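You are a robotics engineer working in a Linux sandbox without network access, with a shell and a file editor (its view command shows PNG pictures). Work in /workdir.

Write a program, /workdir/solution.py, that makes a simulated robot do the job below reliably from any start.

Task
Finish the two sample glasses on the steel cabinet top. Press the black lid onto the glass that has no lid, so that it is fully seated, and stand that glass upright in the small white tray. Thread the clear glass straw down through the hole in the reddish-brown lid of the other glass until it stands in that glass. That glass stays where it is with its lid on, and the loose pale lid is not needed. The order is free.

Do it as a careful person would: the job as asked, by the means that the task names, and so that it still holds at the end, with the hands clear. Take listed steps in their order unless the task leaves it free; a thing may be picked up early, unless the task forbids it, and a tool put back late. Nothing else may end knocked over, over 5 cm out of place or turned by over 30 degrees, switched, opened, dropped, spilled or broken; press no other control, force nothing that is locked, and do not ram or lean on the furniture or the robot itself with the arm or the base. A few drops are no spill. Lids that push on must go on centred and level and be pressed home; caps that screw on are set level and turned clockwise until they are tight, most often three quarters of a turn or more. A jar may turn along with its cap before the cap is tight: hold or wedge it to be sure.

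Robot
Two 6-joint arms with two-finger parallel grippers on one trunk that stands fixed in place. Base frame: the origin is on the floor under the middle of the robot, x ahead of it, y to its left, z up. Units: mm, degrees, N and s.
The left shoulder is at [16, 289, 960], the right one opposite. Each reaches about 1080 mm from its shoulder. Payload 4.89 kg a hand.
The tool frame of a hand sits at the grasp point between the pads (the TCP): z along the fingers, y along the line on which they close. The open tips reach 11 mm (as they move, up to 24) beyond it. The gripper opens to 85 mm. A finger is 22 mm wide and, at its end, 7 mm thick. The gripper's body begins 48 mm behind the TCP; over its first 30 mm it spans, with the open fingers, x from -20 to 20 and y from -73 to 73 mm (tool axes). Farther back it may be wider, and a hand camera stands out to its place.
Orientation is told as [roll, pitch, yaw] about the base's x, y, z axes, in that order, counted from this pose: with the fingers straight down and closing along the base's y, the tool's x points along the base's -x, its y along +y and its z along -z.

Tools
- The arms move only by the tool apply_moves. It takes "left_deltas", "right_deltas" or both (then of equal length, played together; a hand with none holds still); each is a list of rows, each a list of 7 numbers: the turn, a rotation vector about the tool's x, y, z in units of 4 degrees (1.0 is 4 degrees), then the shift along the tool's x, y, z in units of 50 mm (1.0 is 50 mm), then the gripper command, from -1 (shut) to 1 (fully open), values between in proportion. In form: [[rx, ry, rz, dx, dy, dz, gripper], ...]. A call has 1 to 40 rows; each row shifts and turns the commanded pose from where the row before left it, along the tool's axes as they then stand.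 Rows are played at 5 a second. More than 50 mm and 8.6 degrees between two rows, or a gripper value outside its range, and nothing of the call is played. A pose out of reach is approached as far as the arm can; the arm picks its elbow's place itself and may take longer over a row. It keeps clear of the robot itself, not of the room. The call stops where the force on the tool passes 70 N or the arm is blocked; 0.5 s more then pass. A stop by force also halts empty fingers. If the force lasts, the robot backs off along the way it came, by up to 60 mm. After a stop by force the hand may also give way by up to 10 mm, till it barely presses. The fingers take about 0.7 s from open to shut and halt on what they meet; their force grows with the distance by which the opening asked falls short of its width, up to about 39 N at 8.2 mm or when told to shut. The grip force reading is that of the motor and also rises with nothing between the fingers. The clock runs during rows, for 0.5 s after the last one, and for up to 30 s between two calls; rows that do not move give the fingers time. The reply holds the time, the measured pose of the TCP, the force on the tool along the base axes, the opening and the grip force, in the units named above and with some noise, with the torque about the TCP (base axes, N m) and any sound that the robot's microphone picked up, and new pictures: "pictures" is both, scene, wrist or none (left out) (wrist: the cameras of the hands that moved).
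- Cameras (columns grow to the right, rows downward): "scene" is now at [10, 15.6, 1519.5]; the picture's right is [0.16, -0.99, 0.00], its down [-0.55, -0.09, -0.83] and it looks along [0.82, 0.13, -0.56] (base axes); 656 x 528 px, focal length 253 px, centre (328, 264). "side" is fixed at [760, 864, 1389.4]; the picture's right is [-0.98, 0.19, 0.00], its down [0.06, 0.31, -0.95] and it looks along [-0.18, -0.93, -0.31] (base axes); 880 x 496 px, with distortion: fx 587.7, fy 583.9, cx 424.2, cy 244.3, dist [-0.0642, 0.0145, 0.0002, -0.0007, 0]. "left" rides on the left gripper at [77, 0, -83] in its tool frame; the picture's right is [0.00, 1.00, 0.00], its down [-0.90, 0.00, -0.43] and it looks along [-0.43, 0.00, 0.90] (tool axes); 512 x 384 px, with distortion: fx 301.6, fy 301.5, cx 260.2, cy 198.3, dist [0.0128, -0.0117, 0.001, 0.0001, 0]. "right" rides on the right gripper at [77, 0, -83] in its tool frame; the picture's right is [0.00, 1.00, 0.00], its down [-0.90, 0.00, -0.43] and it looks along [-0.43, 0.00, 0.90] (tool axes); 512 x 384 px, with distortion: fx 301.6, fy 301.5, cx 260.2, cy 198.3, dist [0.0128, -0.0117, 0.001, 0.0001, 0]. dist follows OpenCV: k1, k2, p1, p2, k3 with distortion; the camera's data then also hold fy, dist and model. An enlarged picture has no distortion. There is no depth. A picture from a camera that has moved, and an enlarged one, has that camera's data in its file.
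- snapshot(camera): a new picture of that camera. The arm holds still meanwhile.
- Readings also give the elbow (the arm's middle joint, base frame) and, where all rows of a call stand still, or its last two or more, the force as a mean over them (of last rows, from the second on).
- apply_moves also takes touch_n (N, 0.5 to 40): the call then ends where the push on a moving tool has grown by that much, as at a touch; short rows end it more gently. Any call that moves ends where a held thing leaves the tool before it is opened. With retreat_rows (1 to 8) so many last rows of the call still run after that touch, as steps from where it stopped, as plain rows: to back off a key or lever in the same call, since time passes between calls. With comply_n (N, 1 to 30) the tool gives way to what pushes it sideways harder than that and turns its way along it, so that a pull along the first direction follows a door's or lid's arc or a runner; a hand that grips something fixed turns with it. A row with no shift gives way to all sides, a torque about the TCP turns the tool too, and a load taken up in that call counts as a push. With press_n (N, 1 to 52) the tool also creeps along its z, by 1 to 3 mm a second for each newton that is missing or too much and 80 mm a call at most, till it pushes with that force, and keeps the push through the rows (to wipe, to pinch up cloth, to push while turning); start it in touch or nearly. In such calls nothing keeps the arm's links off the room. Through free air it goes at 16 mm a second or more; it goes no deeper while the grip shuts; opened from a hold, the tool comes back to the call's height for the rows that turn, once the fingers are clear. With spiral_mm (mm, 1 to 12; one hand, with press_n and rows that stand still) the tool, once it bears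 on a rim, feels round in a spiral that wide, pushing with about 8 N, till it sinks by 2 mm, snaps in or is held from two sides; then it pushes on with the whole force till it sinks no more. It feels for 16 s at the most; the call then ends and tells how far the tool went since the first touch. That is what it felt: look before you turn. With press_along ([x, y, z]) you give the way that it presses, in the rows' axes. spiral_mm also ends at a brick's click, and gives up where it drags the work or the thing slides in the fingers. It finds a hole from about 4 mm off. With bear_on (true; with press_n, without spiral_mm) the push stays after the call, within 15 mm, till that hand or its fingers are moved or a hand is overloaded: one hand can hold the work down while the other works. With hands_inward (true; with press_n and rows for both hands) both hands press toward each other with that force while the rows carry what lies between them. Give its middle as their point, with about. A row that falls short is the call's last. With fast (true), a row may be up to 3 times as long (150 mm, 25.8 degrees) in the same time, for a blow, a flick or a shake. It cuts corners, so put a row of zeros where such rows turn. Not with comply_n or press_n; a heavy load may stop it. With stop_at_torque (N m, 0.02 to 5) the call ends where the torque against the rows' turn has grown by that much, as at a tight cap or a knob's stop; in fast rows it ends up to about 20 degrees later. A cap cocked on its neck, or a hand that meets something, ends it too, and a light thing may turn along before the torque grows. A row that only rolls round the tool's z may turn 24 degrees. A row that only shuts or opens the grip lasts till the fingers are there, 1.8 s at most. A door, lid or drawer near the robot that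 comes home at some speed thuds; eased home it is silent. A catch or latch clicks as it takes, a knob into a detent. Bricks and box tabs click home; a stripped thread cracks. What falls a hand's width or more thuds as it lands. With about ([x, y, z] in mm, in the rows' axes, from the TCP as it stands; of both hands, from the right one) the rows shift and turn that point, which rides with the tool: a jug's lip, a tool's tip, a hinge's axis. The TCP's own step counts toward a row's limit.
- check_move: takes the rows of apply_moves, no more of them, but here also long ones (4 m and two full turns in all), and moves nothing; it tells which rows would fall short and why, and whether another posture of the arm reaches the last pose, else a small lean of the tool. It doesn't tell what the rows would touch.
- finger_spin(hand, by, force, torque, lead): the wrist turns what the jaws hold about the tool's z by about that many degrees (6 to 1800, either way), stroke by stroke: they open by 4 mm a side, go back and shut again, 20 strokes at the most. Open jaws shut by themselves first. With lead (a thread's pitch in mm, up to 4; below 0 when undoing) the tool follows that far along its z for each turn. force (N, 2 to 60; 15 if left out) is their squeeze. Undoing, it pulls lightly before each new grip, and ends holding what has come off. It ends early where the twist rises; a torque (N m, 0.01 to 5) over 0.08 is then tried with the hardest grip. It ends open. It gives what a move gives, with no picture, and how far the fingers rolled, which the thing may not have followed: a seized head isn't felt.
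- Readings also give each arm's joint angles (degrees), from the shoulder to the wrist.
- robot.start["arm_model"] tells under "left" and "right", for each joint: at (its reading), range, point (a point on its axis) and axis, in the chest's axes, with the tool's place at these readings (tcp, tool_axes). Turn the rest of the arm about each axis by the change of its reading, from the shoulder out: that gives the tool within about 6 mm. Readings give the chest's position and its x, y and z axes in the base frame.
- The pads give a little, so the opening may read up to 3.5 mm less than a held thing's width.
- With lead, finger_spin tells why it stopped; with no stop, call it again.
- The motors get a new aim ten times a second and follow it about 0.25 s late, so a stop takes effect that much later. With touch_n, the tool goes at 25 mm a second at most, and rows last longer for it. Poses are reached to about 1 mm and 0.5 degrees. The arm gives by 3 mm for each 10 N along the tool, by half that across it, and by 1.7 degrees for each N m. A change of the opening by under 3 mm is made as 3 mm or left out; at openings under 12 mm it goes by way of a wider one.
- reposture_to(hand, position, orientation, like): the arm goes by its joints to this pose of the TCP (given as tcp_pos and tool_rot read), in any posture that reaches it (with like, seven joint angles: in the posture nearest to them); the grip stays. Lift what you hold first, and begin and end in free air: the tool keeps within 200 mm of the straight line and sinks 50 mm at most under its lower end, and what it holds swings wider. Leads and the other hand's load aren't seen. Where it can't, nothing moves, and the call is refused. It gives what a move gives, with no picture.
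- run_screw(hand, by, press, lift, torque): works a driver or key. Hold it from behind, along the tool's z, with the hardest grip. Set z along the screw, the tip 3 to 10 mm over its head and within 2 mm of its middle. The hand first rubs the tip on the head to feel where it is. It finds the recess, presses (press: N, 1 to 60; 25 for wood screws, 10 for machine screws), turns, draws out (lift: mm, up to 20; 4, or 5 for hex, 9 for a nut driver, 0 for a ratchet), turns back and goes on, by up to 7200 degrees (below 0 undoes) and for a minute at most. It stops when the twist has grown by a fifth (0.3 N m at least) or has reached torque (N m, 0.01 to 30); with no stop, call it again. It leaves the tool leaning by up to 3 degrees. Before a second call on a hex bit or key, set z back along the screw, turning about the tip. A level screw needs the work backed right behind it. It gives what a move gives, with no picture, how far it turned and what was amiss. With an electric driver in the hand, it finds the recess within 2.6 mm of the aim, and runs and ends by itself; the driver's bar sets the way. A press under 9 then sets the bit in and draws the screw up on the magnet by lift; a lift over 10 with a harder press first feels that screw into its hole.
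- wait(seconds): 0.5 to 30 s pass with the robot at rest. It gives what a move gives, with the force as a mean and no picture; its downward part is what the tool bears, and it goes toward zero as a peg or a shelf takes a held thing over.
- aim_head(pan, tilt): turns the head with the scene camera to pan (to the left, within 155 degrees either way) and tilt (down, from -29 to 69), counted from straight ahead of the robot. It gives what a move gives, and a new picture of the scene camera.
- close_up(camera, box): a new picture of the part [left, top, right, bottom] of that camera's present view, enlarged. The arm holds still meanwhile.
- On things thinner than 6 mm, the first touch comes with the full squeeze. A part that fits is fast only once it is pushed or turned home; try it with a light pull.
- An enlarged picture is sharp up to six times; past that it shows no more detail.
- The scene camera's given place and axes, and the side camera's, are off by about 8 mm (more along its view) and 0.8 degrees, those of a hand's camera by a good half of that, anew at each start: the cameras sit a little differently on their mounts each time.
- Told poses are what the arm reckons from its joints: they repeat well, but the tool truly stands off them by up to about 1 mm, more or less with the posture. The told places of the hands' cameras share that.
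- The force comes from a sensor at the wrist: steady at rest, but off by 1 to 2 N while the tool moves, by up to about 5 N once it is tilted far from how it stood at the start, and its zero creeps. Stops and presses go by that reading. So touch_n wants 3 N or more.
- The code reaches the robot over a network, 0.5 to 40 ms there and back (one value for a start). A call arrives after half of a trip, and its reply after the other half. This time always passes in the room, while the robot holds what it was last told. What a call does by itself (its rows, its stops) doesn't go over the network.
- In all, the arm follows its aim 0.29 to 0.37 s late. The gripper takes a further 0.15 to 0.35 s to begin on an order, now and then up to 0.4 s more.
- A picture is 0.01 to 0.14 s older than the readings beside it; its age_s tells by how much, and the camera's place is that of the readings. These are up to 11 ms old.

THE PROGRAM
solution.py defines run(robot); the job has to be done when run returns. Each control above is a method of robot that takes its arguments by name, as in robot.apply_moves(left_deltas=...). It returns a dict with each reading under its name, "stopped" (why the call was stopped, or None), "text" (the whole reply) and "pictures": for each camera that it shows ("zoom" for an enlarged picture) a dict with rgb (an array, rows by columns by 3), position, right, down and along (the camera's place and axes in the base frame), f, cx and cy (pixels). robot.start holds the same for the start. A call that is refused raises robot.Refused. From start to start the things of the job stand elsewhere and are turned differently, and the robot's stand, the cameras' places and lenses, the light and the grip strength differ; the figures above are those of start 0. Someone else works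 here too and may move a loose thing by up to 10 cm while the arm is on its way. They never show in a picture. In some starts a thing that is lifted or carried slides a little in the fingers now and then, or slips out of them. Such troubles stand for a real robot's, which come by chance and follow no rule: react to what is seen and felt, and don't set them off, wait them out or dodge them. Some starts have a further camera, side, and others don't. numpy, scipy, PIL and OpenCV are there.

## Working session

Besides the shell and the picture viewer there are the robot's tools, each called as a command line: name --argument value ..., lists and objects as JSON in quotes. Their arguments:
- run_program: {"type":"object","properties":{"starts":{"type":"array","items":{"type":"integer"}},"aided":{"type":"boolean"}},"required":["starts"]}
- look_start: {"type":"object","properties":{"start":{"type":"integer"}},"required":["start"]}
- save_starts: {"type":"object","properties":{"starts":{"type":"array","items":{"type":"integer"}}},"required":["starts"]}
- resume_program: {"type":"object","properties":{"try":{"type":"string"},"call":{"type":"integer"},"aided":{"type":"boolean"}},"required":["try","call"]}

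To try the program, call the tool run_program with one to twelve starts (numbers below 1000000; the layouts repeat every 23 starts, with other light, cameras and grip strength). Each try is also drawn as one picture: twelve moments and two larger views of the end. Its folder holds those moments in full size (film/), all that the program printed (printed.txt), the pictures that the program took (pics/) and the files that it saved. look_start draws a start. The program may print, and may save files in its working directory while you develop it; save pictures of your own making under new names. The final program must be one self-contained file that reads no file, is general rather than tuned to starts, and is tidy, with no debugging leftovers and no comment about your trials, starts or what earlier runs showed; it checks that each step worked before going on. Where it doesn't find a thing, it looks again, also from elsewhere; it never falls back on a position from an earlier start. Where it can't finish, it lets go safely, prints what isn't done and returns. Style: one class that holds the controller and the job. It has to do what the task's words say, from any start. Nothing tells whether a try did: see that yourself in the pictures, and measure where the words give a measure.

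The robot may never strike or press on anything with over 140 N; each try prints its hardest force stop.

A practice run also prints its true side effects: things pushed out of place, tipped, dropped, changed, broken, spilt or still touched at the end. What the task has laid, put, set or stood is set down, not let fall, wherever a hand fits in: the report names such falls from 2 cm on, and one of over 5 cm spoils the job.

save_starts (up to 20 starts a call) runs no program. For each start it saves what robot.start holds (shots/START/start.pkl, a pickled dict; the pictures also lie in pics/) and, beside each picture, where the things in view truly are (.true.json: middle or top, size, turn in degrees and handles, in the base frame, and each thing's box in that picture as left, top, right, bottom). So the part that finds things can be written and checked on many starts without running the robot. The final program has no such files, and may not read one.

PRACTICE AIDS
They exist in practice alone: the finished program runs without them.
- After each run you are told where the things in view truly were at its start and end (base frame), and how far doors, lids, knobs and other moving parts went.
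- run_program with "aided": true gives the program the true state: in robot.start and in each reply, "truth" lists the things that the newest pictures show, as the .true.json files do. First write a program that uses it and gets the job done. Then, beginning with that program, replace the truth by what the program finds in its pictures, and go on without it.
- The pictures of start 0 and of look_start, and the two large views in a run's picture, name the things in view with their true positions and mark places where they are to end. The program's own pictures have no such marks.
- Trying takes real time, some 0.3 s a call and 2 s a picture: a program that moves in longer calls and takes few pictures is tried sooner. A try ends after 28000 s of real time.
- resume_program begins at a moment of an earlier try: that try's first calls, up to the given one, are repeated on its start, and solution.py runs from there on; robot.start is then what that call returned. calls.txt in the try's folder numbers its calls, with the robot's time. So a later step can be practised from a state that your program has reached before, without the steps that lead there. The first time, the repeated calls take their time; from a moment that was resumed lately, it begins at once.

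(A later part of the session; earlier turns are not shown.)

```bash
cd /workdir; cat src/c_move.py src/h_work.py
```

```text
    def pose_at(self, hand, angles):
        """Tool poses for a series of joint angles."""
        pan, lift, elbow, wrist, bend, roll = np.radians(angles).T[:, :, None]
        out = np.hstack([np.cos(pan), np.sin(pan), 0 * pan])
        across = np.cross(UP, out)
        pitch = lift + elbow - wrist
        ahead = np.cos(pitch) * out - np.sin(pitch) * UP
        tool_z = np.sin(bend) * np.cross(ahead, -across) + np.cos(bend) * across
        tool_x = np.sin(roll) * np.cross(ahead, tool_z) - np.cos(roll) * ahead
        upper, fore, link, tool = self.links
        places = (self.base + self.offsets[2] * across + link * ahead + tool * tool_z
                  + (upper * np.sin(lift) + fore * np.sin(lift + elbow)) * out
                  + (upper * np.cos(lift) + fore * np.cos(lift + elbow)) * UP)
        side = MIRROR if hand == "left" else np.ones(3)
        tool_x, tool_z = tool_x * side, tool_z * side
        return places * side, np.stack([tool_x, np.cross(tool_z, tool_x), tool_z], 2)

    def route(self, hand, goal, level=False, ignore=()):
        """Poses on a free way to the goal; a level way keeps the load upright, and low if it can."""
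        start = self.aim[hand]
        angles, room = self.room(hand, [start[0], goal[0]], [start[1], goal[1]], ignore)
        need = min(18.0, room.min() - 2)
        if room[1] < -2:
            raise NoWay(f"the {hand} hand has no room at {np.round(goal[0])}")
        count = 1 + int(np.abs(angles[1] - angles[0]).max() // 25)
        share = np.linspace(0, 1, count + 1)[:, None]
        swing = Rotation.from_matrix(start[1].T @ goal[1]).as_rotvec()
        ways = [(start[0] + share * (goal[0] - start[0]), start[1] @ Rotation.from_rotvec(share * swing).as_matrix())]
        if not level:
            ways.append(self.pose_at(hand, angles[0] + share * (angles[1] - angles[0])))
        refusals = 0
        for trial in range(900):
            places, axes = ways[trial % len(ways)]
            detour = np.zeros((2, 3))
            if trial >= len(ways):
                size = min(30 + 1.5 * trial, 200)
                detour = self.rng.normal(0, 0.5 * size, (2, 3))
                detour[:, 2] = self.rng.uniform(0, max(0, trial - 300) / 3 if level else 1.5 * size, 2)
            places = places + (1 - share) * detour[0] + share * detour[1]
            poses = [start, *zip(places, axes), goal]
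            if self.room_along(hand, poses, ignore=ignore) >= need - max(0, trial - 600) / 25:
                rows = self.rows(hand, *zip(*poses[1:]))
                if "fall short" not in self.call("check_move", **{hand + "_deltas": rows})["text"]:
                    return poses[1:]
                refusals += 1
                if refusals > 12:
                    break
        raise NoWay(f"the {hand} hand finds no free way to {np.round(goal[0])}")

    # ------------------------------------------------------------------ motion

    def call(self, name, **arguments):
        reply = getattr(self.robot, name)(**arguments)
        if "left_tcp_pos" in reply:
            self.state = reply
        self.snapped |= bool(re.search("heard:.*snap", reply["text"]))
        return reply

    def pose(self, hand):
        """The measured place and axes of a tool."""
        angles = self.state[hand + "_tool_rot"]
        return (np.array(self.state[hand + "_tcp_pos"], float),
                Rotation.from_euler("xyz", angles, degrees=True).as_matrix() @ DOWN)

    def width(self, hand):
        return self.state[hand + "_grip_width"]

    def rows(self, hand, places, axes):
        """The rows that lead from the commanded pose through the given ones."""
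        rows, (before, turned) = [], self.aim[hand]
        for place, frame in zip(places, axes):
            swing = Rotation.from_matrix(turned.T @ frame).as_rotvec(degrees=True)
            rows.append([*map(float, swing / 4), *map(float, turned.T @ (place - before) / 50), self.jaws[hand]])
            before, turned = place, frame
        return rows

    def play(self, hand, places, axes, **options):
        """Send a hand through the poses, one a row. Tells why it was stopped, or None."""
        for first in range(0, len(places), 40):
            part = places[first:first + 40], axes[first:first + 40]
            reply = self.call("apply_moves", **{hand + "_deltas": self.rows(hand, *part)}, **options)
            stopped = reply["stopped"] or ("out of reach" if "out of reach" in reply["text"] else None)
            self.aim[hand] = self.pose(hand) if stopped else (part[0][-1], part[1][-1])
            if len(self.load[hand]) and ("left the tool" in (stopped or "") or self.width(hand) < 4):
                name, self.load[hand] = self.taken_from[hand][0], np.zeros((0, 4))
                if name == "glass":
                    self.leave_glass()
                raise Trouble(f"the {name} slipped out of the {hand} hand")
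            if stopped:
                return stopped
        return None

    def line(self, hand, place, axes=None, step=30.0, degrees=6.0, about=np.zeros(3), **options):
        """Move a hand in a straight line. Tells why it was stopped, or None."""
        goal = (np.array(place, float), self.aim[hand][1] if axes is None else axes)
        return self.play(hand, *self.between(self.aim[hand], goal, step, degrees, about), **options)

    def shift(self, hand, offset, **options):
        return self.line(hand, self.aim[hand][0] + offset, **options)

    def lower(self, hand, depth):
        """Go down, by `depth` at most, till the load stands on something; tells whether it does."""
        goal, free = self.aim[hand][0] - depth * UP, self.rest(hand)[0][2]
        for _ in range(6):
            if not self.line(hand, goal, step=1.5, touch_n=5):
                break
            self.shift(hand, -3 * UP)
            borne = self.rest(hand)[0][2] - free
            self.note("borne", borne)
            if borne > 3:
                self.shift(hand, 2.5 * UP)
                return True
        return False

    def settle(self, hand, place, axes, within=0.5):
        """Bring the measured pose of a free hand onto the wanted one."""
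        for _ in range(4):
            now, turned = self.pose(hand)
            off = np.degrees(Rotation.from_matrix(turned.T @ axes).magnitude())
            self.aim[hand] = (now, turned)
            if np.linalg.norm(now - place) < within and off < 0.3:
                return
            self.line(hand, place, axes)

    def travel(self, hand, place, axes, level=False, ignore=()):
        """Take a hand through free air to a pose."""
        goal = (np.array(place, float), axes)
        poses = [self.aim[hand], *self.route(hand, goal, level, ignore)]
        pace = (22.0, 5.0) if len(self.load[hand]) else (42.0, 7.5)
        legs = [self.between(a, b, *pace) for a, b in zip(poses, poses[1:] + [goal])]
        stopped = self.play(hand, *(np.concatenate(part) for part in zip(*legs)))
        now, turned = self.pose(hand)
        miss = np.linalg.norm(now - goal[0]) + 100 * Rotation.from_matrix(turned.T @ axes).magnitude()
        if stopped or miss > 25:
            self.aim[hand] = (now, turned)
            raise Trouble(f"the {hand} hand did not get through: {stopped}")
        if miss > 3:
            self.settle(hand, *goal, within=1.5)

    def grip(self, hand, width):
        """Set the opening (0 is the full squeeze) and tell the opening reached."""
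        self.jaws[hand] = float(np.clip(width / 42.5 - 1, -1, 1))
        self.rest(hand)
        return self.width(hand)

    def rest(self, hand, rows=3):
        """Hold still; tells the mean force and torque at the wrist."""
        self.call("apply_moves", **{hand + "_deltas": [[0, 0, 0, 0, 0, 0, self.jaws[hand]]] * rows})
        return np.array(self.state[hand + "_wrist_force"]), np.array(self.state[hand + "_wrist_torque"])

    def idle(self, hand):
        return hand not in self.way_out and not len(self.load[hand])

    def park(self, hand):
        """Take an idle hand out of the way and out of the head's sight line."""
        side = 1 if hand == "left" else -1
        place = np.array([300, side * 330, 1260])
        if self.idle(hand) and np.linalg.norm(self.aim[hand][0] - place) > 20:
            self.travel(hand, place, attitude(-side * 10))

    def hold(self, hand, name, spheres, low, high):
        """Shut the fingers on a thing of a known width; from here on it counts as the hand's load."""
        if not low < self.grip(hand, 0) < high:
            raise Trouble(f"the {hand} hand missed the {name}")
        self.load[hand], self.taken_from[hand] = spheres, (name, self.aim[hand], self.things.pop(name))

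    def open(self, hand, width=85):
        """Open the fingers round what stands between them."""
        self.load[hand] = np.zeros((0, 4))
        self.grip(hand, width)

    def withdraw(self, hand):
        """Take a hand back out by the way that it came in."""
        if hand in self.way_out:
            self.shift(hand, self.way_out.pop(hand), step=12)

    def best_of(self, hand, options, enough=25.0, least=0.0, **shape):
        """Of (cost, poses) options the poses with room enough and the least cost."""
        here = self.solve(hand, *self.aim[hand])[0][0]
        best, choice = -np.inf, None
        for cost, poses in options:
            room = self.room_along(hand, poses, **shape)
            effort = np.abs(self.solve(hand, *poses[0])[0][0] - here).max()
            merit = min(room, enough) - cost - effort / 60
            if room > least and merit > best:
                best, choice = merit, poses
        if choice is None:
            raise NoWay(f"the {hand} hand finds no room to work")
        return choice


    # ------------------------------------------------------------------ the job

    def put_back(self, hand):
        """Stand the held glass where it is; lay another load down where it was taken from."""
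        name, (place, axes), spot = self.taken_from[hand]
        if name == "glass":
            if hand not in self.way_out:
                self.stand_glass()
            return self.leave_glass()
        self.withdraw(hand)
        self.park(other_than(hand))
        self.travel(hand, place + 40 * UP, axes, level=name == "cap", ignore=("table",))
        self.lower(hand, 44)
        self.things[name], self.way_out[hand] = spot, 60 * UP
        self.open(hand, 30 if name == "straw" else 85)

    def clear_hands(self):
        """Set down whatever is held and take both hands away."""
        for hand in sorted(HANDS[::-1], key=lambda hand: len(self.load[hand]) > 0):
            if len(self.load[hand]):
                self.put_back(hand)
            elif hand in self.way_out and self.jaws[hand] == -1 and self.width(hand) > 4:
                self.open(hand, self.width(hand) + 22)
            self.withdraw(hand)
        for hand in HANDS[::-1]:
            self.park(hand)

    def attempt(self, step, tries, needed=()):
        """Try a step, starting afresh after each trouble with a new look for the things needed; tells whether it was done."""
        for _ in range(tries):
            try:
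                step()
                return True
            except (Trouble, self.robot.Refused) as trouble:
                print(f"{step.__name__}: {trouble}")
            try:
                self.clear_hands()
                if needed:
                    self.scan(needed, self.overview())
            except (Trouble, self.robot.Refused) as trouble:
                print(f"clearing up: {trouble}")
        return False

    def work(self):
        undone = []
        if not self.attempt(self.survey, 3):
            return print("Not done: the things on the cabinet were not found.")
        if not self.attempt(self.cap_glass, 5, ["jar", "glass"]):
            undone.append("the black lid is not seated")
        if not self.attempt(self.stand_in_tray, 4, ["jar", "tray"]):
            undone.append("the glass does not stand in the tray")
        if not self.attempt(self.thread_straw, 6, ["jar", "straw"]):
            undone.append("the straw is not threaded")
        self.attempt(self.clear_hands, 2)
        print("Not done: " + "; ".join(undone) + "." if undone else "Done.")
```

```bash
cd /workdir; cat src/b_kin.py src/d_look.py src/d_survey.py
```

```text
    # ------------------------------------------------------------------ kinematics

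    def read_arm_model(self, start):
        """Link sizes of the right arm; the left one is its mirror image."""
        model = start["arm_model"]["right"]
        point, axis = np.array(model["point"]), np.array(model["axis"])
        across = axis[1]
        self.base = point[0] + start["chest position"]
        self.offsets = (point[[1, 3, 5]] - point[0]) @ across
        self.links = (np.linalg.norm(np.cross(point[3] - point[1], across)), np.linalg.norm(point[4] - point[3]),
                      abs((point[6] - point[5]) @ axis[5]), abs((model["tcp"] - point[5]) @ axis[6]))
        self.limits = np.delete(np.array(model["range"]), 2, axis=0)

    def solve(self, hand, places, axes):
        """Joint angles, spare travel (degrees) and arm spheres for a series of tool poses."""
        places, axes = np.reshape(places, (-1, 3)), np.reshape(axes, (-1, 3, 3))
        side = MIRROR if hand == "left" else np.ones(3)
        tool_x, tool_z = axes[:, :, 0] * side, axes[:, :, 2] * side
        upper, fore, link, tool = self.links
        wrist = places * side - tool * tool_z - self.base
        spread = np.maximum(np.hypot(wrist[:, 0], wrist[:, 1]), self.offsets[2] + 1)
        pan = np.arctan2(wrist[:, 1], wrist[:, 0]) - np.arcsin(self.offsets[2] / spread)
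        out = np.stack([np.cos(pan), np.sin(pan), 0 * pan], 1)
        across = np.cross(UP, out)
        bend = np.arccos(np.clip((tool_z * across).sum(1), -1, 1))
        pitch = np.arctan2(-(tool_z * out).sum(1), -tool_z[:, 2])
        ahead = np.cos(pitch)[:, None] * out - np.sin(pitch)[:, None] * UP
        knuckle = wrist - link * ahead
        reach, rise = (knuckle * out).sum(1), knuckle[:, 2]
        cosine = (reach ** 2 + rise ** 2 - upper ** 2 - fore ** 2) / (2 * upper * fore)
        elbow = np.arccos(np.clip(cosine, -1, 1))
        lift = np.arctan2(reach, rise) - np.arctan2(fore * np.sin(elbow), upper + fore * np.cos(elbow))
        roll = np.arctan2((tool_x * np.cross(ahead, tool_z)).sum(1), -(tool_x * ahead).sum(1))
        angles = np.degrees(np.stack([pan, lift, elbow, lift + elbow - pitch, bend, roll], 1))
        angles[:, 3] = (angles[:, 3] + 76) % 360 - 76
        spare = np.minimum(angles - self.limits[:, 0], self.limits[:, 1] - angles).min(1) - 4
        spare = np.minimum.reduce([spare, angles[:, 2] - 16, angles[:, 4] - 14, (spread - 200) / 4])

        joint = upper * (np.sin(lift)[:, None] * out + np.cos(lift)[:, None] * UP)
        inner = (self.offsets[1] - self.offsets[2]) * across + knuckle
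        limbs = [(self.offsets[0] * across, joint + self.offsets[0] * across, 6, 64),
                 (joint, inner, 8, 50), (inner - 20 * across, knuckle, 4, 47),
                 (knuckle - 20 * ahead, wrist, 3, 47), (wrist - 20 * tool_z, wrist + 125 * tool_z, 5, 45)]
        centres = np.concatenate([np.linspace(a, b, n, axis=1) for a, b, n, _ in limbs], 1)
        radii = np.concatenate([[r] * n for _, _, n, r in limbs])
        return angles, spare, (centres + self.base) * side, radii

    @staticmethod
    def finger_tips(width):
        """How far the finger tips reach beyond the TCP at an opening."""
        return 11 + 13 * np.sqrt(max(0.0, 1 - (width / 85) ** 2))

    def spheres(self, hand, places, axes, width=None, load=None):
        """Joint angles, spare travel and the spheres that cover arm, gripper, camera and load."""
        places, axes = np.reshape(places, (-1, 3)), np.reshape(axes, (-1, 3, 3))
        width = self.state[hand + "_grip_width"] if width is None else width
        half, tip = width / 2, self.finger_tips(width)
        finger = [[6, half + 4, tip - 6, 6], [-6, half + 4, tip - 6, 6], [0, half + 3, tip - 22, 12],
                  [0, half + 9, tip - 45, 15], [0, 35 + half / 2, -60, 20], [0, 36, -85, 24]]
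        body = [[0, 0, -75, 28], [0, 0, -105, 40], [80, 0, -93, 30], [55, 0, -115, 22]]
        parts = np.vstack([body, finger, finger * np.array([1, -1, 1, 1]),
                           self.load[hand] if load is None else load])
        angles, spare, centres, radii = self.solve(hand, places, axes)
        held = places[:, None] + np.einsum("nij,kj->nki", axes, parts[:, :3])
        return angles, spare, np.concatenate([centres, held], 1), np.concatenate([radii, parts[:, 3]])

    def posts(self, ignore):
        """The things on the cabinet and the robot's mast as upright cylinders (x, y, radius, top)."""
        posts = [[0.0, 0.0, 80.0, 1620.0]]
        shapes = {"glass": (GLASS_RADIUS + 2, CAPPED_HEIGHT),
                  "jar": (GLASS_RADIUS, LID_TOP), "cap": (CAP_RADIUS, CAP_HEIGHT),
                  "spare": (LID_RADIUS, 15.0), "tray": (72.0, TRAY_HEIGHT),
                  "standing straw": (GLASS_RADIUS, STRAW_LENGTH + 10)}
        for name, thing in self.things.items():
            if name in ignore:
                continue
            if name == "straw":
                posts += [[*(thing[:2] + s * heading(thing[2])[:2]), 10.0, self.top + 2 * STRAW_RADIUS]
                          for s in np.linspace(-92, 92, 11)]
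            else:
                posts.append([thing[0], thing[1], shapes[name][0], self.top + shapes[name][1]])
        return np.array(posts)

    def inside(self, points):
        """How far points lie inside the cabinet's top."""
        inward = unit(np.cross(np.roll(self.corners, -1, 0) - self.corners, UP))
        return (points @ inward.T - (self.corners * inward).sum(1)).min(-1)

    def room(self, hand, places, axes, ignore=(), other_pose=None, **hand_shape):
        """Joint angles and the least room (mm) around the arm at each pose; below 0 where it can't be."""
        angles, spare, centres, radii = self.spheres(hand, places, axes, **hand_shape)
        posts = self.posts(ignore)
        beside = np.linalg.norm(centres[:, :, None, :2] - posts[:, :2], axis=-1) - posts[:, 2]
        above = centres[:, :, None, 2] - posts[:, 3]
        gaps = np.hypot(np.maximum(beside, 0), np.maximum(above, 0)) + np.minimum(np.maximum(beside, above), 0)
        gaps = gaps.min(2)
        floor = centres[:, :, 2] - self.top + (radii < 21) * (30 if "table" in ignore else 0)
        gaps = np.minimum(gaps, np.where(centres[:, :, 0] > 120, floor, np.inf))
        if not self.surveyed:
            gaps[:, 14:] = np.minimum(gaps[:, 14:], floor[:, 14:] - LID_TOP)
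        if self.corners is not None:
            normal = unit(np.cross(self.corners[3] - self.corners[2], UP))
            gaps = np.minimum(gaps, (centres - self.corners[2]) @ normal - (8 if self.surveyed else 30))
        own = np.linalg.norm(centres[:, 26:, None] - centres[:, None, :14], axis=-1) - radii[:14]
        gaps[:, 26:] = np.minimum(gaps[:, 26:], own.min(2) - 28)
        if "arm" not in ignore:
            other = other_than(hand)
            _, _, others, sizes = self.spheres(other, *(other_pose or self.pose(other)))
            near = np.linalg.norm(centres[:, :, None] - others[0], axis=-1) - sizes - 15 * (sizes > 25)
            gaps = np.minimum(gaps, near.min(2))
        return angles, np.minimum((gaps - radii).min(1), np.where(spare > 0, 15 + 2 * spare, spare - 1))

    @staticmethod
    def between(start, goal, step=30.0, degrees=6.0, about=np.zeros(3)):
        """Poses after `start` up to `goal`; the tool's point `about` goes in a straight line."""
        (p0, r0), (p1, r1) = start, goal
        swing = Rotation.from_matrix(r0.T @ r1).as_rotvec()
        count = int(max(1, np.ceil(np.linalg.norm(p1 - p0) / step - 1e-6),
                        np.ceil(np.degrees(np.linalg.norm(swing)) / degrees - 1e-6)))
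        share = np.arange(1, count + 1)[:, None] / count
        axes = r0 @ Rotation.from_rotvec(share * swing).as_matrix()
        a0, a1 = p0 + r0 @ about, p1 + r1 @ about
        return a0 + share * (a1 - a0) - axes @ about, axes

    def room_along(self, hand, poses, **options):
        """The least room on straight legs through the poses; below 0 where a joint would jump."""
        legs = [self.between(a, b, 20.0, 5.0) for a, b in zip(poses, poses[1:])]
        places = np.concatenate([[poses[0][0]]] + [leg[0] for leg in legs])
        axes = np.concatenate([[poses[0][1]]] + [leg[1] for leg in legs])
        angles, room = self.room(hand, places, axes, **options)
        return room.min() if np.abs(np.diff(angles, axis=0)).max(initial=0) < 25 else -100.0

    # ------------------------------------------------------------------ cameras

    def read_cameras(self, start):
        """Lenses of all cameras, and where the hand cameras are said to sit in their tool frames."""
        self.lens, self.mount, self.trim = {}, {}, {}
        for name in ("scene", *HANDS):
            picture = start["pictures"][name]
            self.lens[name] = {key: picture[key] for key in ("f", "cx", "cy")} | {"size": picture["rgb"].shape[1::-1]}
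            self.trim[name] = np.zeros(6)
            frame = np.column_stack([picture[key] for key in ("right", "down", "along")])
            place, axes = self.pose(name) if name in HANDS else (np.zeros(3), np.eye(3))
            self.mount[name] = (axes.T @ (np.array(picture["position"]) - place),
                                Rotation.from_matrix(axes.T @ frame).as_matrix())

    def camera_pose(self, name):
        place, axes = self.pose(name) if name in HANDS else (np.zeros(3), np.eye(3))
        return place + axes @ self.mount[name][0], axes @ self.mount[name][1]

    def photo(self, name, target=None, radius=None):
        """A picture of a camera's whole view, or of so many mm round a point."""
        lens = self.lens[name]
        size = np.array(lens["size"], float)
        middle, half = size / 2, size / 2
        if target is not None:
            place, frame = self.camera_pose(name)
            seen = (target - place) @ frame
            half = half * np.clip(radius * lens["f"] / max(seen[2], 1) / half[1], 1 / 6, 1)
            middle = np.clip(lens["f"] * seen[:2] / max(seen[2], 1) + [lens["cx"], lens["cy"]], half, size - half)
        box = [int(round(edge)) for edge in (*(middle - half), *(middle + half))]
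        picture = self.call("close_up", camera=name, box=box)["pictures"]["zoom"]
        picture = {"camera": name, "rgb": picture["rgb"], "f": picture["f"],
                   "centre": np.array([picture["cx"], picture["cy"]]), "place": np.array(picture["position"], float),
                   "frame": np.column_stack([picture[key] for key in ("right", "down", "along")])}
        return picture | {"open": self.past_fingers(picture, *self.pose(name)) if name in HANDS
                          else np.ones(picture["rgb"].shape[:2], np.uint8)}

    def past_fingers(self, picture, place, axes):
        """Which pixels of a hand camera's picture its own fingers leave open."""
        width = self.width(picture["camera"])
        mask = np.ones(picture["rgb"].shape[:2], np.uint8)
        for side in (1, -1):
            finger = [[x, side * (width / 2 + y), z] for x in (-15, 15)
                      for y, z in ((-4, self.finger_tips(width) + 5), (12, self.finger_tips(width) + 5), (-4, -45), (36, -45))]
            outline = self.pixels(picture, place + np.array(finger) @ axes.T)
            cv2.fillConvexPoly(mask, cv2.convexHull(outline.astype(np.int32)), 0)
        return mask

    def viewpoints(self, hand, target, distance, elevations, roomy=25.0):
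        """Tool poses with room from which the hand's camera faces a point: places, axes, bearings, efforts."""
        grid = np.array([(e, a, r) for e in elevations for a in range(0, 360, 20) for r in range(0, 360, 30)], float)
        frames = Rotation.from_euler("ZYZ", np.column_stack([grid[:, 1], -90 - grid[:, 0], grid[:, 2]]), True).as_matrix()
        axes = frames @ self.mount[hand][1].T
        places = target - distance * frames[:, :, 2] - axes @ self.mount[hand][0]
        usable = self.solve(hand, places, axes)[1] > 5
        places, axes, grid = places[usable], axes[usable], grid[usable]
        other, turned = self.pose(other_than(hand))
        angles, room = self.room(hand, places, axes)
        room = np.minimum(room, self.room(hand, places, axes, other_pose=(other - 45 * UP, turned))[1])
        effort = np.abs(angles - self.solve(hand, *self.aim[hand])[0]) @ [1, 1, 0.7, 0.5, 0.5, 0.3]
        free = room > roomy
        return places[free], axes[free], grid[free], effort[free]

    def view(self, hands, target, distance, elevations=(85, 72, 60), dislike=lambda bearings: -4 * bearings[:, 0]):
        """Bring the camera of the first hand that can do so to face a point, by default from steeply above."""
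        for stretch, hand in itertools.product((1.0, 1.3, 1.7), filter(self.idle, hands)):
            self.park(other_than(hand))
            if self.jaws[hand] < 1:
                self.grip(hand, 85)
            places, axes, bearings, effort = self.viewpoints(hand, target, stretch * distance, elevations)
            for best in np.argsort(effort + dislike(bearings))[:3] if len(places) else ():
                try:
                    self.travel(hand, places[best], axes[best])
                    return hand
                except NoWay:
                    continue
        raise NoWay("no hand finds a place to look from")

    def bearing(self, hand):
        """Elevation, heading and roll (degrees) of a hand camera's view, as `viewpoints` counts them."""
        yaw, pitch, roll = Rotation.from_matrix(self.camera_pose(hand)[1]).as_euler("ZYZ", degrees=True)
        return np.array([pitch - 90, yaw + 180, roll + 180])

    def turn_head(self, pan, tilt):
        picture = self.call("aim_head", pan=pan, tilt=tilt)["pictures"]["scene"]
        frame = np.column_stack([picture[key] for key in ("right", "down", "along")])
        self.mount["scene"] = (np.array(picture["position"]), frame)

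    # ------------------------------------------------------------------ finding things

    def spot(self, name, pictures, near, reach, doubt=1.0):
        """Where pictures show a thing within reach of a point, or None; with less doubt a fainter sign will do."""
        picture = pictures[-1]
        least, by_head = doubt * SIGHTS[name][2], picture["camera"] == "scene"
        if name == "straw":
            place, score = self.spot_straw(pictures, near, reach)
        elif name == "tray":
            place, score = self.spot_tray(picture, near, reach)
        elif name in ("jar", "spare"):
            place, score = self.spot_lid(picture, near, reach, name)
        elif by_head and (name == "cap" or self.capped):
            (place, score), least = self.spot_lid(picture, near, reach, name), 0.18
        else:
            place, score = self.spot_round(picture, near, reach, name)
            if score > least and not by_head:
                place = self.concentric(picture, place, place[2], 28, 39)[0]
        self.note("spot", name, picture["camera"], place, score)
        return place if score > least else None

    def overview(self):
        """The head's picture of the whole top, with idle hands out of its way."""
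        for hand in HANDS:
            self.park(hand)
        return self.photo("scene", AHEAD if self.corners is None else self.corners.mean(0) + 40 * UP, 400)

    def scan(self, names, picture):
        """Note where the head's picture shows these things."""
        for name in names:
            known = self.things.get(name)
            place = self.spot(name, [picture], *((self.corners.mean(0), 420) if known is None else (known, 130)))
            if place is not None and (known is None or apart(place, known) > 20 or not self.surveyed):
                self.things[name] = place

    def sweep(self, name):
        """Look for a thing with the hand cameras, quarter by quarter of the top."""
        middle = self.corners.mean(0)
        for corner in self.corners:
            target = (middle + corner) / 2 + SIGHTS[name][0] * UP
            try:
                hand = self.view(HANDS[::1 if target[1] > 40 else -1], target, 400, (70, 55))
            except NoWay:
                continue
            place = self.spot(name, [self.photo(hand)], target, 230)
            if place is not None:
                self.things[name] = place
                return

    def inspect(self, name, hands):
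        """Look at where a thing is thought to be from close by; tells where it shows, or None."""
        height, distance, _ = SIGHTS[name]
        guess = self.things[name]
        target, pictures = at_height(guess, self.top + height), []
        if name == "straw":
            for slant in (50, 10):
                hand = self.view(hands, target, distance, (45, 55),
                                 lambda bearings: 8 * np.abs(skew(bearings[:, 1], guess[2]) - slant) + 3 * bearings[:, 0])
                pictures.append(self.photo(hand, target, 130))
        else:
            pictures.append(self.photo(self.view(hands, target, distance), target, 130))
        return self.spot(name, pictures, guess, 125)

    def locate(self, name, hands=HANDS[::-1]):
        """Find a thing and make sure of its place from close by."""
        misses = 0
        while misses < 4:
            if name not in self.things and misses < 3:
                self.scan([name], self.overview())
            if name not in self.things:
                self.sweep(name)
            if name not in self.things:
                break
            guess, place = self.things[name], self.inspect(name, hands)
            if place is None:
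                self.ruled_out[name] += [guess] * (misses > 0)
                del self.things[name]
                misses += 1
                continue
            self.things[name], self.ruled_out[name] = place, []
            if apart(place, guess) < 25:
                return place
            misses += 0.5
        self.ruled_out[name] = []
        raise Trouble(f"the {name} was not found")

    def calibrate(self):
        """Sight the hole in the reddish lid from all round, which gives its place and the hand cameras' mounts."""
        sightings, wide = [], []
        for hand in HANDS:
            used = []

            def likeness(bearings):
                gaps = [np.minimum(np.abs((bearings - before + 180) % 360 - 180) @ [1, 0.6, 0.8], 100) for before in used]
                return -6 * np.min(gaps, 0) if used else -4 * bearings[:, 0]

            for distance in (330, 210, 430, 250, 380):
                target = at_height(self.things["jar"], self.top + LID_TOP)
                self.view([hand], target, distance, (80, 62, 45), likeness)
                used.append(self.bearing(hand))
                picture = self.photo(hand, target, 70 if sightings else 100)
                hole = self.spot_hole(picture, target, 70)
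                if hole is not None:
                    self.things["jar"] = hole
                    sightings.append((picture, hole))
                if distance in (330, 430):
                    wide.append(self.photo(hand))
        if min(sum(picture["camera"] == hand for picture, _ in sightings) for hand in HANDS) < 4:
            raise Trouble("the hole in the reddish lid was not seen")
        hole, miss = self.fit_cameras(sightings)
        self.note("calibrated", hole, miss)
        if miss > 3:
            raise Trouble("the views of the reddish lid disagree")
        self.things["jar"], self.top = hole, hole[2] - LID_TOP
        return wide

    def survey(self):
        """Find the cabinet and all that stands on it."""
        self.turn_head(3, 45)
        picture = self.overview()
        outline, score = self.fit_cabinet([picture], np.array([*AHEAD[:2], 45]), 200, 20)
        if score < 0.25:
            raise Trouble("the cabinet was not found")
        self.scan(["jar", "spare", "cap", "tray"], picture)
        told = [(corner, 0.15) for corner in self.corners]
        self.locate("jar")
        wide = self.calibrate()
        self.fit_cabinet(wide, outline, 50, 4)
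        matches = [(seen, corner, weight) for (seen, weight), corner in zip(told, self.corners)]
        lid = self.things["jar"] - 2 * UP
        self.fit_head(picture, matches + [(self.spot_lid(picture, lid, 70, "jar")[0], lid, 0.5)])
        self.scan(["spare", "cap", "tray", "glass", "straw"], picture)
        self.locate("glass", HANDS)
        self.surveyed = True
```

```bash
cd /workdir; cat src/d_see.py
```

```text
    # ------------------------------------------------------------------ pictures

    def eye(self, picture, trim=None):
        """Where the camera of a picture truly stood, and its axes."""
        trim = self.trim[picture["camera"]] if trim is None else trim
        frame = picture["frame"]
        return picture["place"] + frame @ trim[:3], frame @ Rotation.from_rotvec(trim[3:], True).as_matrix()

    def pixels(self, picture, points):
        place, frame = self.eye(picture)
        seen = (points - place) @ frame
        return picture["f"] * seen[..., :2] / np.maximum(seen[..., 2:], 1) + picture["centre"] - 0.5

    def sample(self, picture, points):
        """The colours that a picture shows at a grid of points, and which of the points are in plain view."""
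        where = self.pixels(picture, points).astype(np.float32)
        rgb = picture["rgb"].astype(np.float32)
        pitch = np.median(np.linalg.norm(np.diff(where[::9], axis=1), axis=-1))
        if pitch > 1.2:
            rgb = cv2.GaussianBlur(rgb, (0, 0), 0.45 * pitch)
        shown = cv2.remap(picture["open"], where, None, cv2.INTER_NEAREST) > 0
        return cv2.remap(rgb, where, None, cv2.INTER_LINEAR, borderMode=cv2.BORDER_REPLICATE), shown

    def chart(self, picture, middle, z, reach, grain):
        """A picture laid flat at a height, x down the rows and y along them: points, colours, what is in view."""
        steps = np.arange(-round(reach / grain), round(reach / grain) + 1) * grain
        x, y = np.meshgrid(middle[0] + steps, middle[1] + steps, indexing="ij")
        points = np.stack([x, y, np.full_like(x, z)], -1)
        return points, *self.sample(picture, points)

    @staticmethod
    def brightness(rgb):
        return np.log(rgb.mean(-1) + 8)

    @staticmethod
    def warmth(rgb):
        """How orange and how yellow the colours are."""
        red, green, blue = np.moveaxis(rgb / (rgb.mean(-1, keepdims=True) + 8), -1, 0)
        return np.minimum(red - blue, 3 * (red - green)), np.minimum(green - blue, 3 * (green - red) + 0.8)

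    def edges(self, rgb, shown, blur=1.0):
        """Edge directions as doubled angles, of length up to 1 where an edge stands out from the grain."""
        light = cv2.GaussianBlur(self.brightness(rgb), (0, 0), 0.7)
        down, across = np.gradient(light)
        tensor = (down + 1j * across) ** 2 * shown
        tensor = ndimage.gaussian_filter(tensor, blur)
        grain = np.median(np.abs(tensor[shown])) if shown.any() else 1.0
        return tensor / (np.abs(tensor) + 12 * grain + 1e-6)

    @staticmethod
    def correlate(image, kernel):
        """The real part of an image's correlation with a kernel."""
        return sum(cv2.filter2D(part(image).astype(np.float32), -1, part(kernel).astype(np.float32),
                                borderType=cv2.BORDER_CONSTANT) for part in (np.real, np.imag))

    @staticmethod
    def offsets_within(radius, grain):
        """The cells of a square kernel as complex offsets in mm."""
        steps = np.arange(-np.ceil(radius / grain), np.ceil(radius / grain) + 1) * grain
        return steps[:, None] + 1j * steps[None, :]

    def ring(self, radius, grain):
        """Kernel that meets the edges of a circle."""
        cells = self.offsets_within(radius + 3 * grain, grain)
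        weight = np.exp(-0.5 * ((np.abs(cells) - radius) / (0.7 * grain)) ** 2)
        return weight / weight.sum() * np.exp(2j * np.angle(cells))

    def disc(self, radius, grain):
        """Kernel that sets a disc against its surroundings."""
        cells = np.abs(self.offsets_within(1.3 * radius, grain))
        inner, outer = cells < radius, (cells > radius) & (cells < 1.3 * radius)
        return inner / inner.sum() - outer / outer.sum()

    @staticmethod
    def peak(points, score):
        """The place (between cells) and the height of a score's highest peak."""
        row, column = np.unravel_index(np.argmax(score[1:-1, 1:-1]), np.array(score.shape) - 2) + np.ones(2, int)
        place = points[row, column].copy()
        for step, (a, b, c) in ((points[1, 0] - points[0, 0], score[row - 1:row + 2, column]),
                                (points[0, 1] - points[0, 0], score[row, column - 1:column + 2])):
            place += step * np.clip(0.5 * (c - a) / max(2 * b - a - c, 1e-9), -0.5, 0.5)
        return place, float(score[row, column])

    def vacant(self, points, name):
        """Which points lie on the cabinet, away from the other known things."""
        free = self.inside(points) > -25 if self.corners is not None else np.ones(points.shape[:-1], bool)
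        for other in ("jar", "glass", "cap", "spare"):
            if other != name and other in self.things and {name, other} != {"glass", "tray"}:
                free &= np.linalg.norm(points[..., :2] - self.things[other][:2], axis=-1) > 45
        for spot in self.ruled_out[name]:
            free &= np.linalg.norm(points[..., :2] - spot[:2], axis=-1) > 70
        return free

    def spot_lid(self, picture, near, reach, name):
        """Place and score of the reddish lid ("jar"), the pale lid ("spare") or the black cap, by colour."""
        height, radius = {"jar": (LID_TOP - 2, LID_RADIUS), "spare": (12, LID_RADIUS), "cap": (22, CAP_RADIUS + 4),
                          "glass": (CAPPED_HEIGHT - 10, CAP_RADIUS + 3)}[name]
        points, rgb, shown = self.chart(picture, near, self.top + height, reach + 50, 2.0)
        if name in ("jar", "spare"):
            hue = np.clip(self.warmth(rgb)[name == "spare"], 0, 0.5)
        else:
            light = self.brightness(rgb)
            ground = np.percentile(light[shown], 60) if shown.any() else 0
            hue = np.where(self.inside(points) > 0, np.clip(ground - light, 0, 1), 0.3) / 2
        return self.peak(points, self.correlate(hue * shown, self.disc(radius, 2.0)) * self.vacant(points, name))

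    def spot_hole(self, picture, near, reach):
        """The middle of the hole in the reddish lid, or None."""
        lid, score = self.spot_lid(picture, near, reach, "jar")
        if score < 0.15:
            return None
        points, rgb, shown = self.chart(picture, lid, self.top + LID_TOP, 14, 0.2)
        colour = cv2.GaussianBlur(rgb[..., 0] - rgb[..., 2], (0, 0), 1.0)
        lack = np.clip((0.8 - colour / max(np.median(colour), 1)) / 0.3, 0, 1)
        rough, score = self.peak(points, self.correlate(lack, self.disc(HOLE_RADIUS, 0.2)))
        lack *= np.linalg.norm(points - rough, axis=-1) < HOLE_RADIUS + 1.5
        if score < 0.45 or not shown.all():
            return None
        return (points * lack[..., None]).sum((0, 1)) / lack.sum()

    def without_cap(self, picture):
        """The picture with the lying cap, whose outline is like a glass's rim, left out."""
        if "cap" not in self.things:
            return picture
        outline = np.array([at_height(self.things["cap"], self.top + z) + (CAP_RADIUS + 7) * heading(angle)
                            for z in (0, CAP_HEIGHT) for angle in range(0, 360, 30)])
        hull = cv2.convexHull(self.pixels(picture, outline).clip(-9999, 9999).astype(np.int32))
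        return picture | {"open": cv2.fillConvexPoly(picture["open"].copy(), hull, 0)}

    def spot_round(self, picture, near, reach, name):
        """Place and score of the glass or the cap, by the circles on it."""
        if name == "glass" and not self.capped:
            picture, circles = self.without_cap(picture), ((GLASS_HEIGHT - 1, 32.6, 0.6), (2, 33.0, 0.4))
        else:
            height = CAP_HEIGHT if name == "cap" else CAPPED_HEIGHT
            circles = ((height - 1, 37.0, 0.5), (height - 1, 33.3, 0.5))
        score = 0
        for height, radius, share in circles:
            points, rgb, shown = self.chart(picture, near, self.top + height, reach + 42, 1.5)
            score += share * self.correlate(self.edges(rgb, shown, 0.8), self.ring(radius, 1.5))
        score *= self.vacant(points, name) & (np.abs(points[..., :2] - near[:2]).max(-1) < reach)
        return self.peak(points, score)

    def spot_oblong(self, pictures, near, reach, z, size, yaws, grain, name=None):
        """Place with heading, and score, of a level rectangle, by its edges."""
        radius, edges, count = np.hypot(*size) / 2 + 2 * grain, 0, 0
        for picture in pictures:
            points, rgb, shown = self.chart(picture, near, z, reach + radius, grain)
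            edges, count = edges + self.edges(rgb, shown, 1.2 / min(grain, 2) ** 0.5), count + shown
        free = np.abs(points[..., :2] - near[:2]).max(-1) < reach
        if name:
            free &= self.vacant(points, name)
        found = []
        for yaw in yaws:
            cells = self.offsets_within(radius, grain) * np.exp(-1j * np.radians(yaw))
            along, across = np.abs(cells.real) - size[0] / 2, np.abs(cells.imag) - size[1] / 2
            ends, sides = (np.exp(-0.5 * (a / grain) ** 2) * (b < -6) for a, b in ((along, across), (across, along)))
            kernel = (ends / ends.sum() - sides / sides.sum()) * np.exp(2j * np.radians(yaw)) / 2
            place, score = self.peak(points, self.correlate(edges / np.maximum(count, 1), kernel) * free)
            found.append((score, *place[:2], yaw))
        score, *place = max(found)
        return np.array(place), score

    def spot_tray(self, picture, near, reach):
        """Place with heading, and score, of the tray, by its rim."""
        z, size = self.top + TRAY_HEIGHT - 1, np.array(TRAY_SIZE) - 4
        place, score = self.spot_oblong([picture], near, reach, z, size, np.arange(0, 180, 3.0), 2.0, "tray")
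        return self.spot_oblong([picture], place, 6, z, size, place[2] + np.arange(-3, 3.1, 1), 0.8)[0], score

    def fit_cabinet(self, pictures, near, reach, spread):
        """Find the corners of the cabinet's top: near, left, far, right. The wall runs along the last two."""
        yaws = near[2] + np.arange(-spread, spread + 0.1, 2.0)
        place, score = self.spot_oblong(pictures, near, reach, self.top, CABINET, yaws, 6.0)
        place, _ = self.spot_oblong(pictures, place, 12, self.top, CABINET, place[2] + np.arange(-1.5, 1.6, 0.5), 3.0)
        along, across = CABINET[0] / 2 * heading(place[2]), CABINET[1] / 2 * heading(place[2] - 90)
        self.corners = at_height(place, self.top) + [-along - across, along - across, along + across, across - along]
        return place, score

    def concentric(self, picture, near, z, inner, outer):
        """The middle, at a height, about which the edges between two radii are most nearly circles."""
        radii, angles = np.arange(inner, outer, 0.2), np.radians(np.arange(0, 360, 2.0))
        fan = radii[:, None] * np.stack([np.cos(angles), np.sin(angles), 0 * angles], 1)[:, None]

        def roundness(offset):
            rgb, shown = self.sample(picture, at_height(near[:2] + offset, z) + fan)
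            slope = ndimage.gaussian_filter1d(self.brightness(rgb), 2.0, axis=1, order=1)
            slope = slope / (np.sqrt((slope ** 2).mean(1, keepdims=True)) + 0.003) * shown
            return (slope.mean(0) ** 2).mean()

        start = max((np.array([x, y]) for x in np.arange(-4, 4.1, 1.0) for y in np.arange(-4, 4.1, 1.0)), key=roundness)
        fit = optimize.minimize(lambda offset: -roundness(offset), start, method="Nelder-Mead",
                                options={"initial_simplex": start + np.eye(3)[:, :2] / 2, "xatol": 0.03, "fatol": 1.0})
        return at_height(near[:2] + fit.x, z), -fit.fun

    def in_sight(self, picture, points, name):
        """Which points on the cabinet no other thing hides or borders."""
        eye, clear = self.eye(picture)[0], np.abs(self.inside(points)) > 9
        for x, y, radius, top in self.posts((name,))[1:]:
            ray = (eye - points)[..., :2] * min(1.0, (top - self.top) / (eye[2] - self.top))
            offset = [x, y] - points[..., :2]
            share = np.clip((offset * ray).sum(-1) / ((ray * ray).sum(-1) + 1e-6), 0, 1)
            clear &= np.linalg.norm(offset - share[..., None] * ray, axis=-1) > radius + 12
        return clear & (self.inside(points) > 0)

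    def fine_detail(self, picture, near, reach, grain):
        """The bare top laid flat with only its finest detail left, in units of its grain, and where it is bare."""
        points, rgb, shown = self.chart(picture, near, self.top + STRAW_RADIUS, reach, grain)
        detail = self.brightness(rgb)
        ground = cv2.medianBlur((46 * detail).astype(np.uint8), 15)
        shown &= cv2.morphologyEx(ground, cv2.MORPH_GRADIENT, np.ones((5, 5))) < 10
        shown = ndimage.binary_erosion(shown & self.in_sight(picture, points, "straw"), iterations=3)
        for _ in range(2):
            detail = detail - cv2.GaussianBlur(detail, (0, 0), 2.6 / grain)
        level = np.median(np.abs(detail[shown])) if shown.any() else 1.0
        return np.dstack([np.tanh(detail / (7 * level + 1e-4)) * shown, shown]).astype(np.float32)

    def spot_straw(self, pictures, near, reach, grain=1.4):
        """Place with heading, and score, of the lying straw: a narrow streak that differs from what lies beside it."""
        def mean(image, along, across):
            return cv2.blur(image, (int(across / grain) | 1, int(along / grain) | 1), borderType=cv2.BORDER_CONSTANT)

        def search(near, reach, yaws, stretch, level, cap):
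            layers = [self.fine_detail(picture, near, reach + 130, grain) for picture in pictures]
            size, found = len(layers[0]), []
            steps = (np.arange(size) - (size - 1) / 2) * grain
            for yaw in yaws:
                warp, streak = cv2.getRotationMatrix2D(((size - 1) / 2,) * 2, -yaw, 1), 0
                for layer in layers:
                    detail, shown = cv2.split(cv2.warpAffine(layer, warp, (size, size)))
                    energy = mean(mean(detail, stretch, 0) ** 2, 0, 8)
                    beside = np.maximum(*(np.roll(mean(energy, 25, 14), int(side / grain), 1) for side in (-16, 16)))
                    streak += np.clip(np.log((energy + level) / (beside + level)), 0, cap) - 0.25 * shown
                points = at_height(near, 0) + steps[:, None, None] * heading(yaw) + steps[:, None] * heading(yaw + 90)
                score = mean(streak / len(layers), STRAW_LENGTH, 6) * (np.hypot(steps[:, None], steps) < reach)
                for spot in self.ruled_out["straw"]:
                    score *= (np.linalg.norm(points[..., :2] - spot[:2], axis=-1) > 90) | (skew(yaw, spot[2]) > 10)
                place, best = self.peak(points, score)
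                found.append((best, *place[:2], yaw))
            return max(found)

        score, *place = search(near, reach, np.arange(0, 180, 2.0), 25, 0.04, 2.5)
        return np.array(search(np.array(place), 70, place[2] + np.arange(-2, 2.1, 0.5), 11, 0.03, 1.6)[1:]), score

    def spot_tip(self, picture, hole, height):
        """Where the held straw's lower end shows against the reddish lid, taken to be so high over it; and a score."""
        points, rgb, _ = self.chart(picture, hole, hole[2] + height, 34, 0.2)
        rgb = cv2.GaussianBlur(rgb, (0, 0), 1.2)
        lid = np.median(rgb[self.warmth(rgb)[0] > 0.3].reshape(-1, 3), axis=0)
        sheen = (rgb[..., 2] - rgb[..., 0] * lid[2] / lid[0]) / lid[0]
        lines = np.tanh(8 * cv2.morphologyEx(sheen, cv2.MORPH_TOPHAT, np.ones((11, 11))))
        away = unit((hole - self.eye(picture)[0])[:2])
        cells = self.offsets_within(11, 0.2) / complex(*away)
        ring = np.exp(-0.5 * ((np.abs(cells) - STRAW_RADIUS + 0.55) / 0.45) ** 2)
        sides = np.exp(-0.5 * ((np.abs(cells.imag) - STRAW_RADIUS + 0.45) / 0.45) ** 2) * (cells.real > 0) * (cells.real < 8)
        outline = np.maximum(ring * np.where(cells.real < 0, 1.5, 1.0), 0.6 * sides)
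        beyond = (np.abs(cells) > STRAW_RADIUS + 1) & (np.abs(cells) < 2 * STRAW_RADIUS) & (cells.real < 0)
        return self.peak(points, self.correlate(lines, outline / outline.sum() - beyond / beyond.sum()))

    @staticmethod
    def crossing(rays, height, trust):
        """The point nearest to rays (origin, direction) and, as trusted, to a height; and how far a ray misses it."""
        across = [np.eye(3) - np.outer(direction, direction) for _, direction in rays]
        point = np.linalg.solve(sum(across) + trust * np.outer(UP, UP),
                                sum(a @ origin for a, (origin, _) in zip(across, rays)) + trust * height * UP)
        return point, max(np.linalg.norm(a @ (point - origin)) for a, (origin, _) in zip(across, rays))

    def fit_cameras(self, sightings):
        """Find the hand cameras' true mounts and the hole's place from sightings (picture, point) of the hole."""
        rays = [unit((point - self.eye(picture)[0]) @ self.eye(picture)[1]) for picture, point in sightings]

        def misses(values):
            out = [values[3:] / np.tile([4, 4, 4, 0.5, 0.5, 0.5], 2), [(values[2] - TABLE - LID_TOP) / 10]]
            for (picture, _), ray in zip(sightings, rays):
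                place, frame = self.eye(picture, values[3:].reshape(2, 6)[HANDS.index(picture["camera"])])
                out.append(np.cross(values[:3] - place, frame @ ray) / 0.4)
            return np.concatenate(out)

        fit = optimize.least_squares(misses, np.r_[sightings[0][1], np.zeros(12)])
        self.trim.update(zip(HANDS, fit.x[3:].reshape(2, 6)))
        return fit.x[:3], 0.4 * np.linalg.norm(fit.fun[13:].reshape(-1, 3), axis=1).max()

    def fit_head(self, picture, matches):
        """Find the head camera's true mount from (point as its picture told it, true point, weight) matches."""
        place, frame = self.eye(picture)
        rays = [unit(told - place) @ frame for told, _, _ in matches]

        def misses(trim):
            place, frame = self.eye(picture, trim)
            out = [np.cross(point - place, frame @ ray) * weight for (_, point, weight), ray in zip(matches, rays)]
            return np.concatenate([trim / [8, 8, 12, 0.8, 0.8, 0.8], *out])

        self.trim["scene"] = optimize.least_squares(misses, self.trim["scene"], loss="soft_l1").x
```

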